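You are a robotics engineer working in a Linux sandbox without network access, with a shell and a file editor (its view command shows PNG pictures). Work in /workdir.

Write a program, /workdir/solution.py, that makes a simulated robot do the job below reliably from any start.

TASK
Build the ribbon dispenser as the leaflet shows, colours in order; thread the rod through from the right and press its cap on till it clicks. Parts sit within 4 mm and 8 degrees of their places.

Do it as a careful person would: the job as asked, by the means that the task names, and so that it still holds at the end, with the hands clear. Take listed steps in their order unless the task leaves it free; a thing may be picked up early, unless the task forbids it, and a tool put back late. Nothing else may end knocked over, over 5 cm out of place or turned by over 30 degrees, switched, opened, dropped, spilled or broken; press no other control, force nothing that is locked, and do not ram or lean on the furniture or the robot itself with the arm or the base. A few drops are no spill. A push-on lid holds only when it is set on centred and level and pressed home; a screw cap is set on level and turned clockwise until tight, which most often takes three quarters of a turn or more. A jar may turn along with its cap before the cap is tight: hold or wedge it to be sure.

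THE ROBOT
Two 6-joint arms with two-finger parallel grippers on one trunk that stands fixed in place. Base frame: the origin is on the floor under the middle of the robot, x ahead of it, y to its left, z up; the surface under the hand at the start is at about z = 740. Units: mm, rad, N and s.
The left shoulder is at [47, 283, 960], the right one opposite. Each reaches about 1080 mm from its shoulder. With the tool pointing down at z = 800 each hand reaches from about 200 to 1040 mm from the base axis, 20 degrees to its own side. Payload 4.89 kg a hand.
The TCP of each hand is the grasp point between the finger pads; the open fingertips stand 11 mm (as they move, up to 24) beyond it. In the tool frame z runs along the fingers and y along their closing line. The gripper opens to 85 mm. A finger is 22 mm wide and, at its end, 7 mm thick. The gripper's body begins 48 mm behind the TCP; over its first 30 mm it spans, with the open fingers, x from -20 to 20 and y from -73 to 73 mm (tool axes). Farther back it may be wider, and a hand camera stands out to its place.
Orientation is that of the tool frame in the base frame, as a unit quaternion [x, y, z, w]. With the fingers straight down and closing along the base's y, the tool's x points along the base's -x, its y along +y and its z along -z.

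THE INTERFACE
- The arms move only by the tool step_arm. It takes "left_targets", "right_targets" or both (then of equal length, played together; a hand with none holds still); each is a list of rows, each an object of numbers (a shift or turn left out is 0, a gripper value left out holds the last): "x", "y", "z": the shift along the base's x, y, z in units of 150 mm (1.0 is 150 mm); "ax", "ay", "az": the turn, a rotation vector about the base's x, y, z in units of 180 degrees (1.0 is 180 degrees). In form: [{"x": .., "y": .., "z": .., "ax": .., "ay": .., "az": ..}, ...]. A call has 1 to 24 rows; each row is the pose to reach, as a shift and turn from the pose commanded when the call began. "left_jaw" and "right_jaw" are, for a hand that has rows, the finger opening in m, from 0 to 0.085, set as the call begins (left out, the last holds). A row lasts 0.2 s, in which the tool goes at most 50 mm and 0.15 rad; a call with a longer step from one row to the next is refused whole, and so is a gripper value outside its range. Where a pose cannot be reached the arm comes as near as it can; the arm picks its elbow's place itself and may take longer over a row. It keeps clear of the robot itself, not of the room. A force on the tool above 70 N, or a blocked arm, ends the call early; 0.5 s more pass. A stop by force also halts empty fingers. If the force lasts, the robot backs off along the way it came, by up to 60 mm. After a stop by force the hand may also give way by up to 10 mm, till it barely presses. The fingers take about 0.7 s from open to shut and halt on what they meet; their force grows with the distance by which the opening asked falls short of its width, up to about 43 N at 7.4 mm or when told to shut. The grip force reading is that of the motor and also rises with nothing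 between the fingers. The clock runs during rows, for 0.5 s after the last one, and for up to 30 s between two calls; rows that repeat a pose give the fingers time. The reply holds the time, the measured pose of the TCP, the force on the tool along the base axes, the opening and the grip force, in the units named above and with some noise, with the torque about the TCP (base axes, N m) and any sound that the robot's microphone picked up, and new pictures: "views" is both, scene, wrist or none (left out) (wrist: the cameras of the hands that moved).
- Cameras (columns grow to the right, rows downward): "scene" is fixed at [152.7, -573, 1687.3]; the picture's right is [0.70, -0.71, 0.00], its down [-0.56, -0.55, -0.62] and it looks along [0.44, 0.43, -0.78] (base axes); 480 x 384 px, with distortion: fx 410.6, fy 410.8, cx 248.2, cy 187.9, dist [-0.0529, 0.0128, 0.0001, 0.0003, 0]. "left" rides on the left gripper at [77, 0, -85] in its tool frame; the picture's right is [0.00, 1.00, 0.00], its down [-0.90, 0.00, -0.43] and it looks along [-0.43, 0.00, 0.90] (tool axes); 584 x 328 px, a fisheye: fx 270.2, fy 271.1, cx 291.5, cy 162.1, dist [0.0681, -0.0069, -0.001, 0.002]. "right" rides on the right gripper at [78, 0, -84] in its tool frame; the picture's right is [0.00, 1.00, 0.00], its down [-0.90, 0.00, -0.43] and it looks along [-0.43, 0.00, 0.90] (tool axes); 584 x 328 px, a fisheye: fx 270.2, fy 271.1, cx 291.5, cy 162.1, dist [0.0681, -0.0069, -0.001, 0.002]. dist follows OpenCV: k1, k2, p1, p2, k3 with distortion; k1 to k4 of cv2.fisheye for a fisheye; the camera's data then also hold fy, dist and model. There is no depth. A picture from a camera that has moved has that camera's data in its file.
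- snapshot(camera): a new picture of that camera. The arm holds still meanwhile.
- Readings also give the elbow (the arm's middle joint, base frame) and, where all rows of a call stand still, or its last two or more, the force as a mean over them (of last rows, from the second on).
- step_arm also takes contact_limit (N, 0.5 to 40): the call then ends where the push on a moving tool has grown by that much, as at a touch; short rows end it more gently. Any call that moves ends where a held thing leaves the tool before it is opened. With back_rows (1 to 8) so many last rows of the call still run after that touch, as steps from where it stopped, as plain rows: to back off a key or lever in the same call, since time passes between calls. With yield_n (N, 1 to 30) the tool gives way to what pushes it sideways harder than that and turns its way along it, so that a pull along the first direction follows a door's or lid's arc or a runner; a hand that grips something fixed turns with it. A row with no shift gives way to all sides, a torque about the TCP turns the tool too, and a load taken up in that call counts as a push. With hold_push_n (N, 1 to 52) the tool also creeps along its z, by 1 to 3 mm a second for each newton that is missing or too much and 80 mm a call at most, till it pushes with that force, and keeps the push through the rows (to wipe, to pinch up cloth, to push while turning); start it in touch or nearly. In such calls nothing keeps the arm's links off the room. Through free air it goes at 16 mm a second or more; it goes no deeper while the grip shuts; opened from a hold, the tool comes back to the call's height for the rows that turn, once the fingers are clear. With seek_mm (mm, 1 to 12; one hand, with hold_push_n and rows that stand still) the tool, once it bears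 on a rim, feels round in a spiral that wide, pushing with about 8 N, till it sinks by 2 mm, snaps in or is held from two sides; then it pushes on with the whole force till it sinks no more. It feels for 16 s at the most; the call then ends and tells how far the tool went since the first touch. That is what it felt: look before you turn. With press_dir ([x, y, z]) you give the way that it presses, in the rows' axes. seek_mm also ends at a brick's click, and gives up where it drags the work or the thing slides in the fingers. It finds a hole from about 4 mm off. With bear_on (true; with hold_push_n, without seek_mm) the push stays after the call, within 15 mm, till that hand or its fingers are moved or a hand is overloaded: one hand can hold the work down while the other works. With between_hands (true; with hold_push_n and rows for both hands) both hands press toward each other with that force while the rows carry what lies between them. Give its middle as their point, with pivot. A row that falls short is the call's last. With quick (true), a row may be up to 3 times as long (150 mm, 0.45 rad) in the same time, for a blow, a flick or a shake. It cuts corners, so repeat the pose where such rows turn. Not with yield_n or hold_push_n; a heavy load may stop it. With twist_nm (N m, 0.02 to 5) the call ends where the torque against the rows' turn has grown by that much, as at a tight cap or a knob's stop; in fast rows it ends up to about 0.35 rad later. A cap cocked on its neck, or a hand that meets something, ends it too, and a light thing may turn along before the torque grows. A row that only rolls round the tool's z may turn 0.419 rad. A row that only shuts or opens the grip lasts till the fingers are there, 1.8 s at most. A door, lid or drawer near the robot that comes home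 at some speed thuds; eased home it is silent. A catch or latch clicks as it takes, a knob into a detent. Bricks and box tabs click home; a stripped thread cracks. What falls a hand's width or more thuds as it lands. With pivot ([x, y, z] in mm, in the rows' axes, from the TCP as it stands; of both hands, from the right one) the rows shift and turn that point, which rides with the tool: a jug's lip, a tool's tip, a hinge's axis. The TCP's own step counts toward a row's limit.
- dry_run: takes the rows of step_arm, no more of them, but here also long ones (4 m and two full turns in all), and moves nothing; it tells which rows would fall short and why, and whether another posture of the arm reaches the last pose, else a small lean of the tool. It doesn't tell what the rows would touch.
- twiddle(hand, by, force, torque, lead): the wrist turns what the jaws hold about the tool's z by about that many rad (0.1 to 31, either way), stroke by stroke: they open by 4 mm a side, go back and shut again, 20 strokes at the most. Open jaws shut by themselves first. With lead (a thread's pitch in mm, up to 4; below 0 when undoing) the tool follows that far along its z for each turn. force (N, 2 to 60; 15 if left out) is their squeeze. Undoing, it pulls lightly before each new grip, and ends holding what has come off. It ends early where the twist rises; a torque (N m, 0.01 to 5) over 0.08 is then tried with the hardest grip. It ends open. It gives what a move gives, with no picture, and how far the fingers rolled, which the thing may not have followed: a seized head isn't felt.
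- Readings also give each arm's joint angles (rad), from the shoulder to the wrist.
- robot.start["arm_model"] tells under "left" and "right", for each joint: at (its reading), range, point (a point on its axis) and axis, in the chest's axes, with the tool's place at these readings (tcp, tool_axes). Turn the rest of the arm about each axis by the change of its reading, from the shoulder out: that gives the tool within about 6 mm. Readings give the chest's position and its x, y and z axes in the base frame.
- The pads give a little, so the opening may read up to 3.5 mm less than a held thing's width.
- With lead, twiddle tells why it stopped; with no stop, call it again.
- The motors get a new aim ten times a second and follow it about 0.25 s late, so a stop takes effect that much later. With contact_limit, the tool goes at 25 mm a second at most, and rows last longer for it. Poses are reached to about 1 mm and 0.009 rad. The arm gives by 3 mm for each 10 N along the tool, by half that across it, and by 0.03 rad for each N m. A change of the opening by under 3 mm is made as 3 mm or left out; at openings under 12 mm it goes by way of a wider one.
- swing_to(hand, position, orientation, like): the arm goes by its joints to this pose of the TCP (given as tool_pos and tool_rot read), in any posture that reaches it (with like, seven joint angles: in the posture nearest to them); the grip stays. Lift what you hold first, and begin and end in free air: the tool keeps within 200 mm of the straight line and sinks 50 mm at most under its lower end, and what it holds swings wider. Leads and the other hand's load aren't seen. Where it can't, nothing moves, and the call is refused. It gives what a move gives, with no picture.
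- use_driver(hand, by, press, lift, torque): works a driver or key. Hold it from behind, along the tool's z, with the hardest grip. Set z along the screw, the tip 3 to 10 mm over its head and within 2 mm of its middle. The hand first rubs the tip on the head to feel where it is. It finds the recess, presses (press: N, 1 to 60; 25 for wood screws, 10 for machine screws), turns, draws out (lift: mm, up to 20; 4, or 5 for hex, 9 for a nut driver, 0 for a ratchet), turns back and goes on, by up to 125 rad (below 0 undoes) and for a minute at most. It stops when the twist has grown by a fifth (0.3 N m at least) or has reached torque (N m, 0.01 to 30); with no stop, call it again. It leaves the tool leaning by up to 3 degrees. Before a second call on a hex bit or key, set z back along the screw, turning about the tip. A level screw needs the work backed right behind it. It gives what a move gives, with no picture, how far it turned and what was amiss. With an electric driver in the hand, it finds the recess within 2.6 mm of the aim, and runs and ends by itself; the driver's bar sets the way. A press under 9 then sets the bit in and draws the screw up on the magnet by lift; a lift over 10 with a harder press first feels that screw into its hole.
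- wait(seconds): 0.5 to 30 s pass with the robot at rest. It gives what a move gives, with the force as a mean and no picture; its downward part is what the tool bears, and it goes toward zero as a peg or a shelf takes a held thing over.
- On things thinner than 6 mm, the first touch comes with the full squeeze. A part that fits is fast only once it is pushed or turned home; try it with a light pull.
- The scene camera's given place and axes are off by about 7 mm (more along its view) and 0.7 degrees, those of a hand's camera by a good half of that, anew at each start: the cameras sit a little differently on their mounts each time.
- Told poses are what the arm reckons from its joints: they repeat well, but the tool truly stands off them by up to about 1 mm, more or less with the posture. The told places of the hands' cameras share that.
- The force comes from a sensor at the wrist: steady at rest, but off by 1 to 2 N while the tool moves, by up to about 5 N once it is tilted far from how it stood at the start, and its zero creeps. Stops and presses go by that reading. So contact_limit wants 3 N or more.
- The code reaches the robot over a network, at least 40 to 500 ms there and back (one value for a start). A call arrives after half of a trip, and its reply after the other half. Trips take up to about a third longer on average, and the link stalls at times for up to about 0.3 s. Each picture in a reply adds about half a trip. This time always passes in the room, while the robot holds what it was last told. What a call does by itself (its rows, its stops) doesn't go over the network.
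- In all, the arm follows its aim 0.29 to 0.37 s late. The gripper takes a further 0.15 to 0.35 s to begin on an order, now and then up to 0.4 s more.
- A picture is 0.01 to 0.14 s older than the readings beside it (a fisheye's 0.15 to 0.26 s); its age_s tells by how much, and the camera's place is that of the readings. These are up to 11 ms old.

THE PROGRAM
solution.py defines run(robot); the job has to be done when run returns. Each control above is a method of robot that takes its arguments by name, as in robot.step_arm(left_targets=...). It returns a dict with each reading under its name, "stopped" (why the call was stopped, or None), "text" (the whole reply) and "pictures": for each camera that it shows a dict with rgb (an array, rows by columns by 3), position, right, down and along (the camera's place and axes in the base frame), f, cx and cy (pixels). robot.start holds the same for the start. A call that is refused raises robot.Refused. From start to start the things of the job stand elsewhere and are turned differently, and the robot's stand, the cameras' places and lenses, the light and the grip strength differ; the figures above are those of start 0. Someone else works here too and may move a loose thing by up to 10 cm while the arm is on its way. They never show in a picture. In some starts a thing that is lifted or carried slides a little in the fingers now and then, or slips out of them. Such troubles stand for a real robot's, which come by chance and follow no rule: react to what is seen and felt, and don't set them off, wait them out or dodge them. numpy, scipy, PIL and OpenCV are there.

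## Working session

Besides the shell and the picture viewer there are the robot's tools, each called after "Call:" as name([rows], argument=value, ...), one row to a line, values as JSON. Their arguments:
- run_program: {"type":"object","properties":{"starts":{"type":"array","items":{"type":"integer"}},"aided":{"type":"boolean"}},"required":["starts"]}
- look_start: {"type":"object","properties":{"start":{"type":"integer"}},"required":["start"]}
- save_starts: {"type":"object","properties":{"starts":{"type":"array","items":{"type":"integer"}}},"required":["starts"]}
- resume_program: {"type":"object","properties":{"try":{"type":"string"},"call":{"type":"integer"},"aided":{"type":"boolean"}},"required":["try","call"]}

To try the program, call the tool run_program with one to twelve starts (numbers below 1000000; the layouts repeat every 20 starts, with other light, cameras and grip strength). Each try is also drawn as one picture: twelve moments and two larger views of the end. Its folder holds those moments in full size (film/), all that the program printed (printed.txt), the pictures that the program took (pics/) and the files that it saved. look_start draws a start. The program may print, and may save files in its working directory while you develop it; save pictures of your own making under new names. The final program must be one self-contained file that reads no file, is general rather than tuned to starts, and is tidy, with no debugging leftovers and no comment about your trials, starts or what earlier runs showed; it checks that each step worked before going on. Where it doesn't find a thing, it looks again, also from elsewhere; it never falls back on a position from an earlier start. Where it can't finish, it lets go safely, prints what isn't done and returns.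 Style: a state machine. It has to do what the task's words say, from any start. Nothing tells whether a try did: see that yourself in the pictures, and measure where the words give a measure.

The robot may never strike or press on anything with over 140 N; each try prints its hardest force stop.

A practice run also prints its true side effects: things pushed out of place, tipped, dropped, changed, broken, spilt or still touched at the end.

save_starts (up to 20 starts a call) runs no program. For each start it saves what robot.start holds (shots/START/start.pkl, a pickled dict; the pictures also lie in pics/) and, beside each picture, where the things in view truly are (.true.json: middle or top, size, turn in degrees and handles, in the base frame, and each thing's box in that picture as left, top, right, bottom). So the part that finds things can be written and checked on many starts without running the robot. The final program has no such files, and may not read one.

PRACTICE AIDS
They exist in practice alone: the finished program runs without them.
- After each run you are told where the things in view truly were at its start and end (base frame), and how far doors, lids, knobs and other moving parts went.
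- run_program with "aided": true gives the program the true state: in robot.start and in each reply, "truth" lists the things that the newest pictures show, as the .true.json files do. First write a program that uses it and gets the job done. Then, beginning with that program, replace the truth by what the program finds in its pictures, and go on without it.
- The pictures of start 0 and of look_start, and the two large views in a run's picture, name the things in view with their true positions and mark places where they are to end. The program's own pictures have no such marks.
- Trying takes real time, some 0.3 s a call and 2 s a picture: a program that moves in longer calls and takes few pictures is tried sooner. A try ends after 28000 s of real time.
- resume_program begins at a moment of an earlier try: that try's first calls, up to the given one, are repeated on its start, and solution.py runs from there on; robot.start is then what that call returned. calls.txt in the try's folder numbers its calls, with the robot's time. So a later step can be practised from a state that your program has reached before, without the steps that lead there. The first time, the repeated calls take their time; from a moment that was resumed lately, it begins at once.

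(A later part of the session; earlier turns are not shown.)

```bash
cd /workdir && cat src/c_*.py src/d_*.py
```

```text
# ====================================================================== pictures

class Camera:
    """A hand's camera: how it truly sits on its mount, and the hue that the table has in it."""

    def __init__(self):
        self.mount = EYE
        self.table_hue = None


class View:
    """One fisheye picture, with the poses of its camera and of the tool that carries it."""

    def __init__(self, picture, camera, gap):
        self.camera, self.gap = camera, gap
        self.slack = EYE  # how far the arm stood off its told pose, as far as a fit has shown it
        self.blockers = []  # what stood in the way only while this picture was taken
        axes = Rotation.from_matrix(np.c_[picture["right"], picture["down"], picture["along"]]).as_matrix()
        self.told = pose(picture["position"], axes)
        self.tool = self.told @ inverse(CAMERA_IN_TOOL)  # for the fingers in the picture only
        self.focal = np.array([picture["f"], picture["fy"]])
        self.centre = np.array([picture["cx"], picture["cy"]])
        self.lens = np.r_[np.array(picture["dist"])[::-1], 1.0]
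        self.rgb = np.asarray(picture["rgb"], np.float32)
        self.size = np.array(self.rgb.shape[1::-1])
        self.free = self.free_pixels()
        self.tones = self.tones_against_table()

    @property
    def pose(self):
        return self.told @ self.camera.mount @ self.slack

    def pixels(self, local):
        """Where points given in the camera's frame appear."""
        radius = np.hypot(local[..., 0], local[..., 1]) + 1e-12
        angle = np.arctan2(radius, local[..., 2])
        return local[..., :2] * (angle * np.polyval(self.lens, angle ** 2) / radius)[..., None] * self.focal + self.centre

    def project(self, points):
        return self.pixels(carry(inverse(self.pose), points))

    def sample(self, image, pixels, how=cv2.INTER_LINEAR):
        pixels = pixels.astype(np.float32)
        return cv2.remap(image, pixels[..., 0], pixels[..., 1], how)

    def shows(self, pixels):
        return self.sample(self.free, pixels.reshape(-1, 1, 2)).reshape(pixels.shape[:-1]) > 0.99

    def free_pixels(self):
        """The part of the picture that neither the lens's rim nor the fingers cover."""
        columns, rows = np.meshgrid(np.arange(self.size[0]), np.arange(self.size[1]))
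        free = (np.hypot(columns - self.centre[0], rows - self.centre[1]) < 1.08 * self.focal[0]).astype(np.uint8)
        to_camera = inverse(self.pose) @ self.tool
        for solid in gripper_shape(round(self.gap), False).solids[3:]:
            hull = cv2.convexHull(self.pixels(carry(to_camera, solid.corners)).astype(np.int32))
            cv2.fillConvexPoly(free, hull, 0)
        margin = 5 if self.camera.mount is not EYE else 21
        free = cv2.erode(free, np.ones((margin, margin), np.uint8))
        free[:3], free[-3:], free[:, :3], free[:, -3:] = 0, 0, 0, 0
        return free.astype(np.float32)

    def tones_against_table(self):
        """Log brightness, log red/green and log green/blue, all zero for the table's wood."""
        red, green, blue = np.moveaxis(np.log(cv2.GaussianBlur(self.rgb, (0, 0), 0.7) + 8), -1, 0)
        tones = np.dstack([(red + green + blue) / 3, red - green, green - blue])
        clipped = self.rgb[..., 0] >= 248
        if self.camera.table_hue is None:
            values = tones[(self.free > 0) & ~clipped & (self.rgb[..., 0] > 110)]
            warm = values[values[:, 2] > np.percentile(values[:, 2], 88) - 0.1]
            self.camera.table_hue = np.median(warm[:, 1:], axis=0)
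        tones[..., 1:] -= self.camera.table_hue
        burnt = clipped & (tones[..., 2] > -0.16)
        tones[burnt, 1:] = np.maximum(tones[burnt, 1:], 0)
        values = tones[self.free > 0]
        table = values[np.linalg.norm(values[:, 1:], axis=1) < 0.06]
        tones[..., 0] -= np.median(table[:, 0]) if len(table) > 2000 else np.percentile(values[:, 0], 75)
        return tones


# ====================================================================== fitting shapes to edges

MOUNT_SPREAD = np.r_[3.0, 3.0, 6.0, np.radians([0.4, 0.4, 0.4])]
ARM_SPREAD = np.r_[0.5, 0.5, 0.5, np.radians([0.08, 0.08, 0.08])]


class Edges:
    """The edge points of a thing that one view should show, and the picture's steps across them."""

    STRIDE = 0.5

    def __init__(self, view, shape, where, blockers, width, masked=True):
        self.view = view
        eye = view.pose[:3, 3]
        chosen = shape.shown(carry(inverse(where), eye))
        points = carry(where, shape.points[chosen])
        seen = view.shows(view.project(points)) if masked and len(points) else np.ones(len(points), bool)
        for other, other_pose in blockers + view.blockers * masked:
            back = inverse(other_pose)
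            seen[seen] = ~other.hides(carry(back, points[seen]), carry(back, eye), 0.8)
        self.points, tangents = shape.points[chosen[seen]], shape.tangents[chosen[seen]]
        self.count = len(self.points)
        if self.count:
            self.pixels = view.project(carry(where, self.points))
            along = unit(view.project(carry(where, self.points + 0.3 * tangents)) - self.pixels)
            self.normals = along[:, ::-1] * [1, -1]
            self.offsets = np.arange(-2 * width - 6, 2 * width + 7) * self.STRIDE
            self.steps = self.steps_across(along, masked)

    def steps_across(self, along, masked):
        """The size of the colour step at each offset, with hue counting more than brightness."""
        lines = self.pixels[:, None] + self.offsets[:, None] * self.normals[:, None]
        colour = np.mean([self.view.sample(self.view.rgb, lines + k * along[:, None], cv2.INTER_CUBIC)
                          for k in (-1.4, 0, 1.4)], axis=0)
        slope = gaussian_filter1d(colour, 1.6, axis=1, order=1) / self.STRIDE
        level = gaussian_filter1d(colour, 8.0, axis=1) + 25
        change = slope / level
        brightness = change.mean(2)
        hue = np.linalg.norm(change - brightness[..., None], axis=2)
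        return np.hypot(brightness, 2.0 * hue) * (self.view.sample(self.view.free, lines) if masked else 1)

    def motion(self, where):
        """Pixels across the edges per shift and turn of the thing (its frame), and per those of the camera."""
        to_camera = inverse(self.view.pose) @ where
        local = carry(to_camera, self.points)
        gradient = np.stack([((self.view.pixels(local + 0.05 * axis) - self.pixels) * self.normals).sum(1) / 0.05
                             for axis in np.eye(3)], axis=1)
        own = gradient @ to_camera[:3, :3]
        return np.c_[own, np.cross(self.points, own)], -np.c_[gradient, np.cross(local, gradient)]

    def ridges(self):
        """The steps that are stronger than their neighbours, rated from 0 to 1."""
        steps = self.steps
        peaks = np.zeros_like(steps)
        peaks[:, 1:-1] = (steps[:, 1:-1] > steps[:, :-2]) & (steps[:, 1:-1] >= steps[:, 2:])
        return peaks * steps ** 2 / (steps ** 2 + 0.035 ** 2)

    def nearest(self, width):
        """For each point the offset of the step that most likely is its edge, and that step's rating."""
        ridges = self.ridges() * (abs(self.offsets) <= width)
        best = (ridges * np.exp(-0.5 * (self.offsets / (0.7 * width)) ** 2)).argmax(1).clip(1, len(self.offsets) - 2)
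        rows = np.arange(self.count)
        before, at, after = (self.steps[rows, best + k] for k in (-1, 0, 1))
        fraction = np.clip(0.5 * (before - after) / (before - 2 * at + after - 1e-9), -1, 1)
        return self.offsets[best] + self.STRIDE * fraction, ridges[rows, best]


def spread(shifts, turns, frame=EYE):
    """A matrix whose columns are the one-sigma shifts and turns of a thing, along the axes of a frame in it."""
    axes, origin = frame[:3, :3], frame[:3, 3]
    columns = [np.r_[axis, 0, 0, 0] * size for axis, size in zip(axes.T, shifts)]
    columns += [np.r_[np.cross(origin, axis), axis] * np.radians(size) for axis, size in zip(axes.T, turns)]
    return np.array([column for column in columns if column.any()]).T


class Fit:
    """The pose at which a shape's edges best lie on those of some pictures."""

    def __init__(self, views, shape, guess, freedom, blockers=(), play=1.0):
        self.views, self.shape, self.blockers = [copy(view) for view in views], shape, list(blockers)
        self.pose, self.freedom = guess, freedom
        self.moved = np.zeros(freedom.shape[1])
        self.play = ARM_SPREAD * play * (len(views) > 1)
        self.slacks = {view: np.zeros(6) for view in self.views}
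        self.score, self.count = 0.0, 0

    @property
    def merit(self):
        """The score, lessened where few edges bear it out."""
        return self.score * self.count / (self.count + 15)

    def edges(self, width):
        found = [Edges(view, self.shape, self.pose, self.blockers, width) for view in self.views]
        return [edges for edges in found if edges.count]

    def step(self, amounts):
        self.pose = self.pose @ twist(self.freedom @ amounts)
        self.moved += amounts

    def search(self, reach=1.0):
        """Random search, from blurred steps to sharp ones, over the poses that the freedom allows."""
        found = self.edges(24)
        if not found:
            return self
        rates = np.concatenate([edges.motion(self.pose)[0] for edges in found]) @ self.freedom / Edges.STRIDE
        ridges = np.concatenate([edges.ridges() for edges in found]).astype(np.float32)
        every = max(1, len(rates) // 300)
        rates, ridges = rates[::every], ridges[::every]
        rows, length = np.arange(len(rates)), ridges.shape[1]
        random = np.random.default_rng(0)
        scale = np.sqrt((rates ** 2).mean(0)) + 1e-6
        trials = random.normal(size=(3000, len(scale))) * reach
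        for blur in (5.0, 3.5, 2.5, 1.8, 1.4):
            soft = np.max([np.roll(ridges, k, 1) * np.exp(-0.5 * (k / blur) ** 2) for k in range(-10, 11)], axis=0)
            soft = soft - 0.7 * soft.mean(1, keepdims=True)
            soft[:, [0, -1]] = 0
            at = np.rint(trials @ rates.T + length // 2).astype(int).clip(0, length - 1)
            merit = soft[rows, at].mean(1) - 0.004 * ((trials + self.moved) ** 2).sum(1)
            best = trials[np.argsort(-merit)[:40]]
            jitter = random.normal(size=(1200, len(scale))) * np.minimum(0.5 * blur / scale, 0.5 * reach)
            trials = np.r_[best, np.tile(best, (30, 1)) + jitter]
        self.step(best[0])
        return self

    def refine(self, widths=(4, 3, 2, 2), camera=None, fingers=False):
        """Robust least squares on the nearest steps; with a camera, its mount is solved for too."""
        for width in widths:
            found = self.edges(width)
            if not found:
                self.score, self.count = 0.0, 0
                return self
            own = len(self.moved)
            known = np.r_[self.moved, untwist(camera.mount) / MOUNT_SPREAD if camera else np.zeros(6),
                          np.ravel([self.slacks[edges.view] for edges in found])]
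            blocks = []
            for index, edges in enumerate(found):
                of_thing, of_camera = edges.motion(self.pose)
                rates = np.zeros((edges.count, len(known)))
                rates[:, :own] = of_thing @ self.freedom
                rates[:, own:own + 6] = of_camera * MOUNT_SPREAD * bool(camera)
                rates[:, own + 6 * index + 6:own + 6 * index + 12] = of_camera * self.play
                blocks.append((rates, *edges.nearest(width)))
                if fingers:
                    tips = Edges(edges.view, FINGERTIPS, edges.view.tool, [], width, masked=False)
                    rates = np.zeros((tips.count, len(known)))
                    rates[:, own:own + 6] = tips.motion(edges.view.tool)[1] * MOUNT_SPREAD
                    blocks.append((rates, *tips.nearest(width)))
            rates, offsets, ratings = (np.concatenate(part) for part in zip(*blocks))
            amounts = np.zeros(len(known))
            for softness in np.linspace(width / 2, width / 5, 6):
                weights = 2.0 * ratings / (1 + ((offsets - rates @ amounts) / softness) ** 2)
                stiffness = rates.T @ (rates * weights[:, None]) + np.eye(len(known))
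                amounts = np.linalg.solve(stiffness, rates.T @ (weights * offsets) - known)
            self.step(amounts[:own])
            if camera:
                camera.mount = camera.mount @ twist(amounts[own:own + 6] * MOUNT_SPREAD)
            else:
                for edges, more in zip(found, amounts[own + 6:].reshape(-1, 6)):
                    self.slacks[edges.view] += more
                    edges.view.slack = edges.view.slack @ twist(more * self.play)
            self.score = float(np.mean(ratings * np.exp(-0.5 * ((offsets - rates @ amounts) / 0.8) ** 2)))
            self.count = len(offsets)
        return self

    def solve(self):
        return self.search().search().search(0.4).refine()


# ====================================================================== finding things by colour, seen from above

NEUTRAL = (-0.16, -0.28)


def around(point, reach):
    return point[0] - reach, point[0] + reach, point[1] - reach, point[1] + reach


def hue_distance(tones, hue):
    return np.hypot(tones[..., 1] - hue[0], tones[..., 2] - hue[1])


def neutral(tones):
    return ramp(hue_distance(tones, NEUTRAL), 0.19, 0.11)


def gray(tones):
    return neutral(tones) * ramp(tones[..., 0], -0.9, -0.6)


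def white(tones):
    return neutral(tones) * ramp(tones[..., 0], -0.08, 0.17)


def wood(tones):
    return ramp(hue_distance(tones, (0.01, 0.02)), 0.17, 0.10) * ramp(tones[..., 0], -0.9, -0.6)


def beech(tones):
    return ramp(0.08 * tones[..., 1] + 0.12 * tones[..., 2], 0.005, 0.016) * ramp(hue_distance(tones, (0.08, 0.12)), 0.4, 0.25)


def dark(tones):
    return ramp(tones[..., 0], -0.1, -0.7)


def groove(tones):
    shade = np.ascontiguousarray(tones[..., 0] - 0.5 * tones[..., 2])
    return ramp(cv2.morphologyEx(shade, cv2.MORPH_BLACKHAT, np.ones((7, 7), np.uint8)), 0.05, 0.3)


def walnut(tones):
    return ramp(tones[..., 1] - 0.5 * tones[..., 2], 0.0, 0.08) * ramp(tones[..., 0], -0.15, -0.45) \
        * ramp(tones[..., 1], 0.6, 0.45)


def cherry(tones):
    return ramp(tones[..., 1], 0.25, 0.45) * ramp(tones[..., 2], 0.0, -0.12)


RIBBONS = {
    "white": lambda tones: neutral(tones) * ramp(tones[..., 0], -0.45, -0.15),
    "green": lambda tones: ramp(tones[..., 1], -0.28, -0.42) * ramp(tones[..., 0], -0.3, -0.6),
    "red": lambda tones: ramp(tones[..., 1], 0.35, 0.55),
    "yellow": lambda tones: ramp(tones[..., 2], 0.3, 0.55) * ramp(tones[..., 1], 0.35, 0.2),
    "purple": lambda tones: ramp(tones[..., 2], -0.45, -0.65),
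}


def patch(half_x, half_y, x=0.0, y=0.0):
    return lambda u, v: (abs(u - x) <= half_x) & (abs(v - y) <= half_y)


def ring(inner, outer):
    return lambda u, v: (np.hypot(u, v) >= inner) & (np.hypot(u, v) <= outer)


def less(area, hole):
    return lambda u, v: area(u, v) & ~hole(u, v)


def slots(u, v):
    return np.any([patch(3.5, 21, x, SLOT_Y)(u, v) for x in (-END_X, END_X) + DIVIDER_XS], axis=0)


class Stencil:
    """How a thing looks from above: areas with the tones that they should, or should not, have."""

    def __init__(self, radius, cell, heights, parts):
        self.radius, self.cell, self.heights, self.parts = radius, cell, heights, parts


BOARD_STENCIL = Stencil(195, 5, [14], [(1, gray, less(patch(115, 130), patch(85, 100))),
                                       (-1, gray, less(patch(135, 150), patch(118, 133)))])
LEAFLET_STENCIL = Stencil(250, 5, [4], [(1, wood, patch(205, 10, y=-14)), (-1, wood, patch(205, 12, y=14)),
                                        (1, neutral, patch(205, 7, y=9)),
                                        (-0.3, neutral, less(patch(240, 8, y=8), patch(215, 30)))])
BASE_STENCIL = Stencil(140, 2.5, [BASE_TOP], [(0.5, beech, less(patch(104, 54), patch(88, 34))),
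                                              (-0.5, beech, less(patch(119, 69), patch(107, 57))),
                                              (1, groove, slots), (-1, groove, less(patch(100, 21, y=SLOT_Y), slots))])
GUIDE_STENCIL = Stencil(120, 2.5, [12, 26], [(1, walnut, patch(97, 7)),
                                             (-0.7, dark, less(patch(112, 26), patch(104, 17)))])
CAP_STENCILS = [Stencil(30, 2, [top + 17], [(1, cherry, ring(0, 9)), (-1, cherry, ring(22, 29))]) for top in (0, BOARD_TOP)]
ROLL_STENCILS = {colour: Stencil(46, 2, [25, 32, 39], [(0.6, tone, ring(22.5, 26.5)), (0.6, white, ring(8, 17)),
                                                        (-0.3, white, ring(0, 4)), (-0.5, white, ring(37, 45))])
                 for colour, tone in RIBBONS.items()}


class Overhead:
    """Pictures laid onto a level plane, leaving out what known things cover."""

    def __init__(self, views, area, height, cell, covers=()):
        self.xs, self.ys = np.arange(area[0], area[1], cell), np.arange(area[2], area[3], cell)
        self.x, self.y = np.meshgrid(self.xs, self.ys)
        points = np.dstack([self.x, self.y, np.full(self.x.shape, TABLE_Z + height)])
        self.tones, self.weights = [], []
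        for view in views:
            free = view.free.copy()
            for shape, where in covers:
                for solid in shape.solids:
                    local = carry(inverse(view.pose) @ where, solid.skin)
                    local = local[local[:, 2] > 0.2 * np.linalg.norm(local, axis=1)]
                    if len(local) > 2:
                        cv2.fillConvexPoly(free, cv2.convexHull(view.pixels(local).astype(np.int32)), 0)
            pixels = view.project(points)
            steepness = unit(view.pose[:3, 3] - points)[..., 2]
            self.tones.append(view.sample(view.tones, pixels))
            self.weights.append(view.sample(free, pixels) * np.clip(steepness, 0, 1) ** 4)
        self.total = np.sum(self.weights, axis=0)
        self.seen = (self.total > 0.02).astype(np.float32)

    def layer(self, tone):
        summed = sum(tone(tones) * weights for tones, weights in zip(self.tones, self.weights))
        return (self.seen * summed / np.maximum(self.total, 1e-6)).astype(np.float32)


def find(views, stencil, area, yaws=(0,), covers=()):
    """The best place for a stencil in an area (x0, x1, y0, y1): its score, and a pose at the height that fits."""
    rim = stencil.radius
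    reach = np.arange(-(rim // stencil.cell), rim // stencil.cell + 1) * stencil.cell
    x, y = np.meshgrid(reach, reach)
    best = (-np.inf, None)
    for height in stencil.heights:
        plan = Overhead(views, np.add(area, [-rim, rim, -rim, rim]), height, stencil.cell, covers)
        inside = (plan.x >= area[0]) & (plan.x <= area[1]) & (plan.y >= area[2]) & (plan.y <= area[3])
        size = [fft.next_fast_len(length, real=True) for length in plan.x.shape]
        layers = {tone: fft.rfft2(plan.layer(tone), size) for _, tone, _ in stencil.parts}
        for yaw in yaws:
            cos, sin = np.cos(np.radians(yaw)), np.sin(np.radians(yaw))
            spectrum = 0
            for weight, tone, region in stencil.parts:
                kernel = region(x * cos + y * sin, y * cos - x * sin).astype(np.float32)
                spectrum = spectrum + layers[tone] * fft.rfft2(kernel * (weight / kernel.sum()), size).conj()
            score = np.roll(fft.irfft2(spectrum, size), len(reach) // 2, (0, 1))[:len(plan.ys), :len(plan.xs)]
            score[~inside] = -9
            at = np.unravel_index(score.argmax(), score.shape)
            if score[at] > best[0]:
                best = (float(score[at]), flat(plan.x[at], plan.y[at], TABLE_Z + height, yaw))
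    return best


def front_edge(views, covers):
    """The table's near edge, as the slope and offset of x over y."""
    plan = Overhead(views, (300, 720, -450, 350), 0, 4, covers)
    change = np.cumsum((3 * plan.layer(wood) - 1) * plan.seen, axis=1)
    edge = plan.xs[change.argmin(1)]
    slope = np.median((edge[100:] - edge[:100]) / (plan.ys[100:] - plan.ys[:100]))
    return slope, np.median(edge - slope * plan.ys)


# ====================================================================== finding things by their edges, however they lie

class EdgeField:
    """For some pictures, how clearly an edge of each direction runs through each point over a patch of the table."""

    CELL, LAYER, DIRECTIONS, LIFTS = 2.5, 5.0, 8, 8

    def __init__(self, views, centre, reach, shape, covers):
        self.views, self.shape = views, shape
        self.centre = np.r_[centre[:2], TABLE_Z]
        self.rim = int(shape.radius / self.CELL) + 2
        self.span = 2 * int(reach / self.CELL)
        area = around(centre, (self.rim + self.span // 2) * self.CELL)
        heights = np.arange(self.LIFTS + min(2 * shape.radius, 70) // self.LAYER + 1) * self.LAYER
        plans = (Overhead(views, area, height, self.CELL / 2, covers) for height in heights)
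        layers = [[self.oriented(*seen) for seen in zip(plan.tones, plan.weights)] for plan in plans]
        self.field = np.ascontiguousarray(np.transpose(layers, (1, 2, 0, 3, 4)))

    def oriented(self, tones, weights):
        """Edges by the direction across them. An even grain does not count."""
        down, right = np.gradient(tones * np.float32([1, 2, 2]), axis=(0, 1))
        doubled = np.dstack([(right ** 2 - down ** 2).sum(2), 2 * (right * down).sum(2)])
        doubled *= ((weights > 0.04) / (np.linalg.norm(doubled, axis=2) + 0.025 ** 2))[..., None]
        doubled = (cv2.GaussianBlur(doubled, (0, 0), 1.2) - cv2.GaussianBlur(doubled, (0, 0), 7))[::2, ::2]
        angles = 2 * np.pi * np.arange(self.DIRECTIONS) / self.DIRECTIONS
        return np.int16([100 * doubled @ [np.cos(angle), np.sin(angle)] for angle in angles])

    def best_place(self, rotation):
        """The score and pose of the place where the shape, so turned, lies best on the edges."""
        where = self.shape.standing(rotation, self.centre)
        total, count = np.zeros((self.LIFTS, self.span, self.span), np.int16), 0
        for view, field in zip(self.views, self.field):
            eye = view.pose[:3, 3]
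            chosen = self.shape.shown(carry(inverse(where), eye))
            chosen = chosen[::1 + len(chosen) // 60]
            points, tangents = carry(where, self.shape.points[chosen]), self.shape.tangents[chosen] @ rotation[:3, :3].T
            sight = eye - points
            along = tangents - sight * tangents[:, 2:] / sight[:, 2:]
            directions = np.rint(np.arctan2(along[:, 0], -along[:, 1]) / np.pi * self.DIRECTIONS).astype(int)
            cells = np.rint((points - self.centre) / [self.CELL, self.CELL, self.LAYER]).astype(int) + [self.rim, self.rim, 0]
            for direction, (x, y, z) in zip(directions % self.DIRECTIONS, cells):
                total += field[direction, z:z + self.LIFTS, y:y + self.span, x:x + self.span]
            count += len(chosen)
        z, y, x = np.unravel_index(total.argmax(), total.shape)
        found = shift((x - self.span // 2) * self.CELL, (y - self.span // 2) * self.CELL, z * self.LAYER) @ where
        return total[z, y, x] / (count + 20), found

    def poses(self, rotations):
        """The best place for each of some rotations, the likeliest first."""
        return [where for _, where in sorted(map(self.best_place, rotations), key=lambda place: -place[0])]
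```

```bash
cd /workdir && cat src/e_*.py src/f_*.py
```

```text
# ====================================================================== one arm

class Setback(Exception):
    """A step did not work. The state machine decides how to go on."""


class Lost(Setback):
    """A thing is not where it was thought to be."""

    def __init__(self, thing):
        super().__init__(f"the {thing.name} is not where it was")
        self.thing = thing


class NoWay(Setback):
    """No clear way leads to a pose."""


def lean(degrees):
    """Fingers down, tilted so that the camera rises (above zero) or sinks (below zero)."""
    return turn(Y, degrees) @ DOWN


def straight(start, goal, step, step_degrees=7.5):
    """Poses along the straight way from start to goal, without the start."""
    way = goal[:3, 3] - start[:3, 3]
    spin = Rotation.from_matrix(goal[:3, :3] @ start[:3, :3].T).as_rotvec()
    count = int(np.ceil(max(np.linalg.norm(way) / step, np.degrees(np.linalg.norm(spin)) / step_degrees, 1)))
    return [pose(start[:3, 3] + way * k / count, Rotation.from_rotvec(spin * k / count).as_matrix() @ start[:3, :3])
            for k in range(1, count + 1)]


class Hand:
    """One arm with its gripper and camera."""

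    UPPER_ARM, FOREARM, SIDE_STEP, WRIST_STEP, TOOL_LENGTH = 425.0, 392.0, 127.0, 100.0, 242.0
    ROLL_RANGE, GIRTH = 175.0, 53.0

    def __init__(self, robot, side):
        self.robot, self.side = robot, side
        self.sign = 1 if side == "left" else -1
        self.shoulder = np.add(robot.start["chest position"], robot.start["arm_model"][side]["point"][0])
        self.home = shift(500, self.sign * 480, TABLE_Z + 300) @ DOWN
        self.camera = Camera()
        self.partner = self.load = None
        self.unloaded = np.zeros(3)  # the force read just before the load was taken
        self.read(robot.start)
        self.aim, self.doubt = self.pose, 1.0  # the pose that the arm was last told, and the variance of that guess

    def read(self, reply):
        self.pose = pose(reply[self.side + "_tool_pos"], Rotation.from_quat(reply[self.side + "_tool_rot"]).as_matrix())
        self.gap = reply[self.side + "_finger_gap"]
        self.force = np.array(reply[self.side + "_contact_force"])
        self.reply = reply

    @property
    def gripper(self):
        return gripper_shape(round(self.gap)), self.pose

    @property
    def parked(self):
        return apart(self.aim, self.home)[0] < 10

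    # ---- kinematics

    def wrist(self, position, direction):
        """The wrist's centre, the normal of the arm's plane and the middle wrist axis, for a tool point and axis."""
        centre = position - self.TOOL_LENGTH * direction
        out = centre - self.shoulder
        side = np.clip(self.sign * self.SIDE_STEP / np.hypot(out[0], out[1]), -1, 1)
        azimuth = np.arctan2(out[1], out[0]) + np.arcsin(side)
        normal = np.array([-np.sin(azimuth), np.cos(azimuth), 0])
        return centre, normal, unit(np.cross(direction, normal))

    def roll(self, tool):
        """The angle of the last joint."""
        axis = self.wrist(tool[:3, 3], tool[:3, 2])[2]
        return np.degrees(np.arctan2(np.cross(axis, tool[:3, 0]) @ tool[:3, 2], -axis @ tool[:3, 0]))

    def posture(self, tool):
        """How well a pose is within reach (above zero: reached), and the middles of balls round wrist and forearm."""
        centre, normal, axis = self.wrist(tool[:3, 3], tool[:3, 2])
        joint = centre - self.WRIST_STEP * axis + self.sign * self.SIDE_STEP * normal
        out = joint - self.shoulder
        span = np.linalg.norm(out)
        along = min((span ** 2 + self.UPPER_ARM ** 2 - self.FOREARM ** 2) / (2 * span), self.UPPER_ARM)
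        elbow = self.shoulder + along * unit(out) + np.sqrt(self.UPPER_ARM ** 2 - along ** 2) * unit(np.cross(out, normal))
        fold = angle_between(tool[:3, 2], joint - elbow)
        ease = min(self.UPPER_ARM + self.FOREARM - 8 - span, span - 260, 3 * (self.ROLL_RANGE - 6 - abs(self.roll(tool))),
                   3 * (75 - abs(90 - angle_between(tool[:3, 2], normal))), 3 * (140 - fold))
        housings = ((centre, tool[:3, 2]), (centre - self.WRIST_STEP * axis, axis), (joint, normal))
        balls = [middle + offset * way for middle, way in housings for offset in (-30, 30)]
        balls += [joint + (elbow - joint) * share for share in np.arange(0.1, 1, 0.15)]
        return ease, np.array(balls)

    def sweep(self, start, goal, step=42.0):
        """Like a straight way, but the last joint turns evenly, so that it never has to pass its stops."""
        rolls = self.roll(start), self.roll(goal)
        tilt = untwist(swing(start[:3, 2], goal[:3, 2]))
        count = max(len(straight(start, goal, step)), int(abs(rolls[1] - rolls[0]) / 9))
        while True:
            poses = []
            for share in np.arange(1, count + 1) / count:
                position = start[:3, 3] + share * (goal[:3, 3] - start[:3, 3])
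                direction = twist(tilt * share)[:3, :3] @ start[:3, 2]
                spin = turn(-direction, rolls[0] + share * (rolls[1] - rolls[0]))[:3, :3]
                x_axis = spin @ -self.wrist(position, direction)[2]
                poses.append(pose(position, np.c_[x_axis, np.cross(direction, x_axis), direction]))
            if max(apart(a, b)[1] for a, b in zip([start] + poses, poses)) < 8.2 or count > 150:
                return poses
            count += 1 + count // 6

    # ---- moving

    def send(self, poses, jaw=None, **options):
        """One call of the arm. Returns why it was stopped, or None."""
        rows = []
        for target in poses:
            way = (target[:3, 3] - self.aim[:3, 3]) / 150
            spin = Rotation.from_matrix(target[:3, :3] @ self.aim[:3, :3].T).as_rotvec() / np.pi
            rows.append(dict(zip(("x", "y", "z", "ax", "ay", "az"), map(float, np.r_[way, spin]))))
        options[self.side + "_targets"] = rows
        if jaw is not None:
            options[self.side + "_jaw"] = jaw / 1000
        moved = apart(self.aim, poses[-1])[0] > 4
        self.read(self.robot.step_arm(**options))
        self.partner.read(self.reply)
        if self.reply["stopped"] and apart(self.partner.aim, self.partner.pose)[0] > 1:
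            self.partner.aim, self.partner.doubt = self.partner.pose, 4.0
        stopped = self.reply["stopped"]
        distance, angle = apart(self.pose, poses[-1])
        if stopped and "row's line" in stopped:
            way = [step for a, b in zip([self.aim] + poses, poses) for step in straight(a, b, 0.2)]
            self.aim = min(way, key=lambda step: np.linalg.norm((step - self.pose)[:3, 3]))
        elif stopped or distance > 15 or angle > 6:
            self.aim, self.doubt = self.pose, 4.0
        else:
            self.aim = poses[-1]
            if moved and not options.get("contact_limit"):
                gain = self.doubt / (self.doubt + 0.2)
                self.aim = self.aim @ twist(gain * untwist(inverse(self.aim) @ self.pose))
                self.doubt = (1 - gain) * self.doubt + 0.01
        if stopped and "left the tool" in stopped and self.load:
            raise Setback(f"the {self.load.name} slipped out of the fingers")
        return stopped

    def follow(self, poses, jaw=None, **options):
        for first in range(0, len(poses), 20):
            if self.send(poses[first:first + 20], jaw, **options):
                return self.reply["stopped"]
            jaw = None
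        return None

    def go(self, poses, jaw=None):
        """A move through free air."""
        stopped = self.follow(poses, jaw)
        if stopped or apart(self.pose, poses[-1])[0] > 8:
            raise Setback(f"the {self.side} arm did not get through ({stopped or 'fell short'})")

    def slide(self, goal, step=20.0, jaw=None):
        self.go(straight(self.aim, goal, step), jaw)

    def rise(self, height, step=15.0):
        self.slide(shift(z=height) @ self.aim, step)

    def feel(self, goal, limit, step=2.0):
        """A straight move that ends at a touch. Returns by how much it stayed short of the goal."""
        way = unit(goal[:3, 3] - self.aim[:3, 3])
        self.follow(straight(self.aim, goal, step), contact_limit=limit)
        return (goal[:3, 3] - self.pose[:3, 3]) @ way

    def rub(self, across, along):
        """Bears lightly on the rim that the load has met and circles over it, so that the load can sink in."""
        centre = shift(z=-1.5) @ self.aim
        circles = [min(1, (21 - k) / 8) * (np.sin(k) * across + np.cos(k) * along) for k in range(22)]
        self.send([shift(*offset) @ centre for offset in circles] + [centre])

    def wiggle(self):
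        """A dying sway that leaves a held part in the middle of its play."""
        centre = self.aim
        sways = [centre @ flat(0.5 * size, size, 0, 0) for size in (1.6, -1.3, 1.0, -0.7)]
        sways += [centre @ turn(Z, size) for size in (2.2, -1.8, 1.4, -1.0, 0.6, 0)]
        self.send([sway for sway in sways for _ in range(2)])

    def grip(self, opening):
        self.send([self.aim] * 6, opening)

    def look(self):
        self.send([self.aim] * 2, views="wrist")
        pictures = self.reply["pictures"] or self.robot.snapshot(camera=self.side)["pictures"]
        return View(pictures[self.side], self.camera, self.gap)


# ====================================================================== the workbench: what is where, and how to get there

class Bench:
    """Both hands and all known things, with collision checks and ways between poses."""

    def __init__(self, robot):
        self.left, self.right = Hand(robot, "left"), Hand(robot, "right")
        self.left.partner, self.right.partner = self.right, self.left
        self.things, self.boards, self.lost = [], [], []
        self.front = None  # the table's near edge

    def shapes(self, without=()):
        return [(thing.shape, thing.pose) for thing in self.things if thing not in without and thing not in self.lost]

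    def riders(self, carrier):
        return [thing for thing in self.things if carrier is not None and thing.parent is carrier]

    def off_boards(self, points):
        """How far points lie outside the boards' outlines; negative over a board."""
        return np.min([(abs(carry(inverse(board.pose), points)[..., :2]) - BOARD_HALF).max(-1) for board in self.boards], 0)

    def ground(self, point):
        """The point of the table or of a board under a point."""
        return np.r_[point[:2], TABLE_Z + BOARD_TOP * (self.off_boards(point) < 0)]

    def room(self, hand, tool, gap=None, without=(), limit=30.0):
        """The least clearance of an arm, its gripper and its load at a pose, up to a limit."""
        gripper = gripper_shape(round(hand.gap if gap is None else gap))
        movers = [(gripper, tool)]
        if hand.load and hand.load not in without:
            movers.append((hand.load.shape, tool @ hand.load.place))
        other, girth, obstacles = hand.partner, Hand.GIRTH, self.shapes([hand.load, *self.riders(hand.load), *without])
        balls = hand.posture(tool)[1]
        limit = min(limit, balls[:, 2].min() - girth - TABLE_Z)
        if other not in without:
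            other_balls = other.posture(other.pose)[1]
            limit = min(limit, np.linalg.norm(balls[:, None] - other_balls, axis=2).min() - 2 * girth - 15)
            limit = gripper.distance(carry(inverse(tool), other_balls), limit + girth) - girth
            obstacles.append(other.gripper)
        for shape, where in movers:
            limit = min(limit, carry(where, shape.skin)[:, 2].min() - TABLE_Z)
        for shape, where in obstacles:
            limit = shape.distance(carry(inverse(where), balls), limit + girth) - girth
            for mover, mover_pose in movers:
                limit = room_between(mover, mover_pose, shape, where, limit)
        return limit

    def route(self, hand, goal, gap, margin):
        """The lowest way to a pose that keeps a margin, except near ends that are themselves tighter."""
        ends = [(end[:3, 3], self.room(hand, end, gap, limit=margin)) for end in (hand.aim, goal)]
        if ends[1][1] < 2:
            return None

        def clear(tool):
            wanted = min(room + 0.2 * np.linalg.norm(tool[:3, 3] - end) for end, room in ends)
            return self.room(hand, tool, gap, limit=margin) >= min(margin, wanted) - 1

        for stops in self.detours(hand, goal):
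            poses = [way for a, b in zip([hand.aim] + stops, stops) for way in hand.sweep(a, b)]
            if all(hand.posture(way)[0] > -5 for way in poses) \
                    and all(clear(way) for a, b in zip([hand.aim] + poses, poses) for way in straight(a, b, 22)):
                return poses
        return None

    def make_way(self, hand, poses, gap=None, margin=15):
        """Parks the other hand if it is free and too near to any of these poses."""
        other = hand.partner
        if not other.load and not other.parked and any(self.room(hand, tool, gap, self.things) < margin for tool in poses):
            self.park(other)

    def travel(self, hand, goal, jaw=None):
        """Takes a hand to a pose. The other hand makes way if it has to and can."""
        gap, other = max(hand.gap, jaw or 0), hand.partner
        if goal is not hand.home:
            self.make_way(hand, [goal], gap, 20)
        poses = self.route(hand, goal, gap, 14)
        if poses is None and not other.load and not other.parked and goal is not hand.home:
            self.park(other)
            poses = self.route(hand, goal, gap, 14)
        poses = poses or self.route(hand, goal, gap, 7)
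        if poses is None:
            raise NoWay(f"no clear way for the {hand.side} hand")
        hand.go(poses, jaw)

    @staticmethod
    def detours(hand, goal):
        yield [goal]
        start = hand.aim
        for height in TABLE_Z + np.array([100, 130, 170, 220, 290, 370]):
            up, over = (shift(z=max(0, height - end[2, 3])) @ end for end in (start, goal))
            yield [up, over, goal]
            middle = (up[:3, 3] + over[:3, 3]) / 2
            for x in (middle[0] - 60, 560):
                via = hand.sweep(up, over)
                via = via[len(via) // 2]
                yield [up, shift(x=x - via[0, 3]) @ via, over, goal]

    def park(self, hand):
        if not hand.parked:
            self.travel(hand, hand.home)

    # ---- looking

    def look(self, hand):
        view = hand.look()
        view.blockers = [hand.partner.gripper]
        return view

    def viewpoint(self, point, yaw, tilt, distance):
        """The tool pose from which a point appears in the part of the picture that the fingers leave free."""
        rotation = turn(Z, yaw) @ lean(tilt)
        camera = rotation @ CAMERA_IN_TOOL
        return shift(*(point - carry(camera @ turn(X, 13), distance * Z))) @ rotation

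    def look_at(self, hand, point, yaw=0.0, tilt=0.0, distance=220.0):
        """A picture of a point, from the feasible pose that is nearest to the wanted one."""
        choices = [(abs(dyaw) + 1.5 * abs(dtilt) + 0.6 * more, yaw + dyaw, tilt + dtilt, distance + more)
                   for dyaw in (0, -20, 20, -45, 45) for dtilt in (0, -15, 15, -30) for more in (0, 50, 110, 200)]
        jaw = None if hand.load else 85
        for _, *choice in sorted(choices):
            tool = self.viewpoint(point, *choice)
            if hand.posture(tool)[0] > 10 and self.room(hand, tool, jaw) >= 20:
                with suppress(NoWay):
                    self.travel(hand, tool, jaw)
                    return self.look(hand)
        raise NoWay(f"no place for the {hand.side} camera")
```

```bash
cd /workdir && cat src/g_*.py
```

```text
# ====================================================================== the parts: how each is found, held and put in

def on_table(where):
    return shift(z=TABLE_Z - where[2, 3]) @ where


class Hold(NamedTuple):
    """A way to hold a part."""

    tool: np.ndarray  # the tool's pose in the part's frame
    width: float  # between the pads
    cost: float  # what speaks against it
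    wobble: float  # by how much the part can tilt against the pads

    @property
    def opening(self):
        return min(self.width + 18, 85)


def pinch(fingertips, width, cost=0.0, wobble=0.2):
    """The hold that has the middle between the fingers' ends at a pose."""
    return Hold(fingertips @ shift(z=-finger_reach(width)), width, cost, wobble)


def by_corners(tilt):
    """The pose of tilted fingertips whose low corners are at the origin."""
    sin, cos = np.sin(np.radians(tilt)), np.cos(np.radians(tilt))
    return shift(-11 * cos * np.sign(tilt), 0, 11 * abs(sin)) @ lean(tilt)


def spins(step=15):
    return [turn(Z, yaw) for yaw in range(0, 360, step)]


class Part(Thing):
    """A thing that is looked for and taken up. Subclasses tell its looks, its holds and its way into the dispenser."""

    axis = None  # of a round part
    symmetries = [EYE]  # the poses that map it onto itself
    rests = [EYE]  # the attitudes in which it lies on something level, the most useful first
    attitudes = [EYE]  # a sample of those that it may have after a fall
    holds = []
    good_fit = 0.5  # the least score of its edges in pictures
    way_out = Z  # from its seat, in the frame of the base
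    depth = SLOT_DEPTH  # how far from its seat it first can touch
    show = 70.0  # how far from its seat both cameras measure it
    watch_tilt = -30.0  # of the hand that looks on

    def __init__(self, name, shape, place, hand, seat=None):
        super().__init__(name, shape, place)
        self.hand = hand  # the one that puts it in
        self.seat = seat  # the pose that it is to have in the frame of the base; for the base itself, on the table
        self.freedom = self.loose(place)  # how far off its pose can be
        self.hold = None
        self.done = False

    @property
    def watch_points(self):
        """The point of it that goes in first, and the point of the base where it does."""
        return self.shape.middle, carry(self.seat, self.shape.middle)

    def remoteness(self, points):
        """How far points are from where its hand works best."""
        return np.linalg.norm(points[..., :2] - [620, 150 * self.hand.sign], axis=-1)

    def level_frame(self, where):
        """The room's axes at its middle, in its own frame."""
        return pose(self.shape.middle, where[:3, :3].T)

    def loose(self, where):
        angle = min(10, 400 / self.shape.radius)
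        return spread((4, 4, 4), (angle, angle, angle), self.level_frame(where))

    def planar(self, where):
        return spread((3, 3, 0), (0, 0, min(5, 170 / self.shape.radius)), self.level_frame(where))

    def slip_freedom(self):
        """How it can move between the pads."""
        return spread((2.5, 0.7, 2.5), (self.hold.wobble, 4, self.hold.wobble), inverse(self.place) @ shift(z=14))

    def squared(self, where):
        """The same pose, with a round part turned about its axis so that its y axis is level."""
        if self.axis is None:
            return where
        upward, up = abs(np.cross(Y, self.axis)), where[2, :3]
        return where @ turn(self.axis, np.degrees(np.arctan2(self.axis @ np.cross(upward, up), upward @ up)))

    def landings(self):
        """Its attitudes at all yaws."""
        yaws = np.linspace(0, 360, int(1.2 * self.shape.radius) + 8, endpoint=False)
        return [turn(Z, yaw) @ attitude for attitude in self.attitudes
                for yaw in (yaws if self.axis is None or abs(attitude[2, :3] @ self.axis) < 0.99 else [0])]

    def guesses(self, views, area, covers):
        """Poses that its colours suggest, each with how far off it can be."""
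        return []


class Board(Part):
    def __init__(self, name, place):
        super().__init__(name, BOARD, place, None)

    def guesses(self, views, area, covers):
        where = on_table(find(views, BOARD_STENCIL, area, yaw_of(self.pose) + np.arange(-45, 46, 3), covers)[1])
        return [(where, self.planar(where))]


class Base(Part):
    good_fit = 0.55
    holds = [pinch(shift(0, SLOT_Y, BASE_TOP + 1.2) @ spin @ DOWN, 47.0) for spin in spins(180)]

    def guesses(self, views, area, covers):
        score, where = find(views, BASE_STENCIL, area, range(0, 360, 3), covers)
        freedom = spread((4, 8, 0), (0, 0, 2))
        flipped = where @ shift(y=2 * SLOT_Y) @ turn(Z, 180)
        return [(on_table(where), freedom), (on_table(flipped), freedom)] if score > 0.35 else []


class Plate(Part):
    symmetries = spins(180)
    rests = [turn(Y, -90), turn(Y, 90)]
    attitudes = [tilt @ turn(Y, -90) for tilt in [EYE] + leaning(30, range(0, 360, 60)) + leaning(60, range(0, 360, 36))
                 + leaning(90, range(0, 180, 30))]

    def __init__(self, name, shape, place, hand, seat):
        super().__init__(name, shape, place, hand, seat)
        self.freedom = spread((1.5, 0.3, 0), (0, 0, 0))
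        thickness, width, height = 2 * shape.skin[:, 0].max(), 2 * shape.skin[:, 1].max(), shape.skin[:, 2].max()
        self.holds = [pinch(shift(z=33) @ turn(Z, 90) @ DOWN, thickness)]
        for spin, tilt, (sink, cost) in product(spins(180), (62, 45, -45, 25, -25, 0), ((3, 25), (-0.5, 29))):
            fingertips = turn(Y, 90) @ spin @ shift(z=-sink - thickness / 2) @ by_corners(tilt)
            self.holds += [pinch(side @ shift(z=z) @ fingertips, width, cost + more, 1.5)
                           for side in self.symmetries for z, more in ((35, 0), (18, 5))]
            self.holds += [pinch(shift(z=height / 2) @ turn(X, 90) @ fingertips, height, cost + 4, 1.5)]


class Roll(Part):
    axis, depth, watch_tilt = Z, 54.0, -25.0
    symmetries = [flip @ spin for flip in (EYE, turn(Y, 180)) for spin in spins()]
    rests = [EYE, turn(Y, 180), turn(Y, -90)]
    attitudes = [turn(Y, -tilt) for tilt in (0, 22, 45, 68, 90)]
    holds = [pinch(shift(z=1.5) @ turn(Z, 180 * (tilt < 0)) @ lean(tilt) @ shift(z=3.5), 56.0, cost, 0.5)
             for tilt, cost in ((55, 0), (45, 5), (-45, 9), (25, 14), (0, 14), (90, 14))]
    holds += [pinch(shift(z=3) @ DOWN, 56.0, 24, 0.5)]

    def __init__(self, colour, hand):
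        seat = shift(ROLL_XS[colour], SLOT_Y, AXIS_HEIGHT) @ pose(rotation=np.array([Z, -Y, X]).T)
        super().__init__(colour + " roll", ROLL, EYE, hand, seat)
        self.colour = colour

    def guesses(self, views, area, covers):
        score, where = find(views, ROLL_STENCILS[self.colour], area, covers=covers)
        return [(where @ shift(z=-12.5), self.loose(where))] if score > 0.6 else []


class Rod(Part):
    axis, good_fit, watch_tilt = X, 0.45, -45.0
    way_out, depth, show = X, ROD_SHAFT, ROD_SHAFT + 14
    rests = [turn(Y, -2.4)]
    attitudes = [turn(Y, tilt) for tilt in (-18, -10, -2.4, 5, 13)]
    holds = [pinch(shift(x=12.5) @ turn(Z, 180) @ lean(tilt) @ shift(z=beyond), 22.0, cost)
             for tilt, beyond, cost in ((-35, 4.5, 0), (-35, 2.5, 4))]
    holds += [pinch(shift(x=8, z=-5) @ spin @ DOWN, 22.0, 14) for spin in spins(180)]
    watch_points = np.array([30 - ROD_SHAFT, 0, 0]), np.array([END_X - 20, SLOT_Y, AXIS_HEIGHT])

    def __init__(self, place, hand):
        super().__init__("rod", ROD, place, hand, shift(END_X + 4, SLOT_Y, AXIS_HEIGHT))
        self.freedom = spread((5, 3, 0.7), (0, 0.4, 2), shift(x=-90))

    def slip_freedom(self):
        return spread((2, 0.3, 2), (0, 2.5, 0.8), shift(x=8))


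class Cap(Part):
    axis, good_fit = Z, 0.6
    way_out, depth, show = -X, 14.0, 30.0
    symmetries = spins()
    rests = [EYE, turn(Y, -90), turn(Y, 180)]
    attitudes = [turn(Y, -tilt) for tilt in range(0, 181, 45)]
    holds = [pinch(shift(z=-1.5) @ lean(-35), 22.0, 0, 0.5), pinch(shift(z=3) @ lean(-55) @ shift(z=3), 22.0, 6, 0.5)]
    holds += [pinch(lean(tilt) @ shift(z=1.5), 22.0, 14, 0.5) for tilt in range(-135, 181, 45)]

    def __init__(self, hand):
        seat = shift(-END_X - 14, SLOT_Y, AXIS_HEIGHT) @ pose(rotation=np.array([-Z, -Y, -X]).T)
        super().__init__("cap", CAP, EYE, hand, seat)

    def guesses(self, views, area, covers):
        found = [find(views, stencil, area, covers=covers) for stencil in CAP_STENCILS]
        return [(where @ shift(z=-7), spread((4, 4, 0.5), (0, 0, 0))) for score, where in found if score > 0.3]


class Guide(Part):
    depth, show = 14.0, 30.0
    symmetries = spins(180)
    rests = [EYE, turn(X, 90), turn(X, -90)]
    attitudes = [turn(Y, pitch) @ turn(X, roll) for pitch in (0, -10, 10) for roll in (0, 45, 90, 180)]
    holds = [pinch(shift(z=13.5 + 11 * abs(np.sin(np.radians(tilt)))) @ turn(Z, 90) @ lean(tilt), 35.2, 0.4 * abs(tilt))
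             for tilt in (0, -20, -35, -50, 50, -90, 90)]

    def __init__(self, hand):
        super().__init__("guide", GUIDE, EYE, hand, shift(0, PEG_Y, BASE_TOP))

    def guesses(self, views, area, covers):
        score, where = find(views, GUIDE_STENCIL, area, range(0, 180, 3), covers)
        freedom = spread((5, 5, 5), (3, 6, 2), shift(z=8))
        return [(where @ shift(z=-6) @ rest @ shift(z=-6), freedom) for rest in self.rests] if score > 0.35 else []
```

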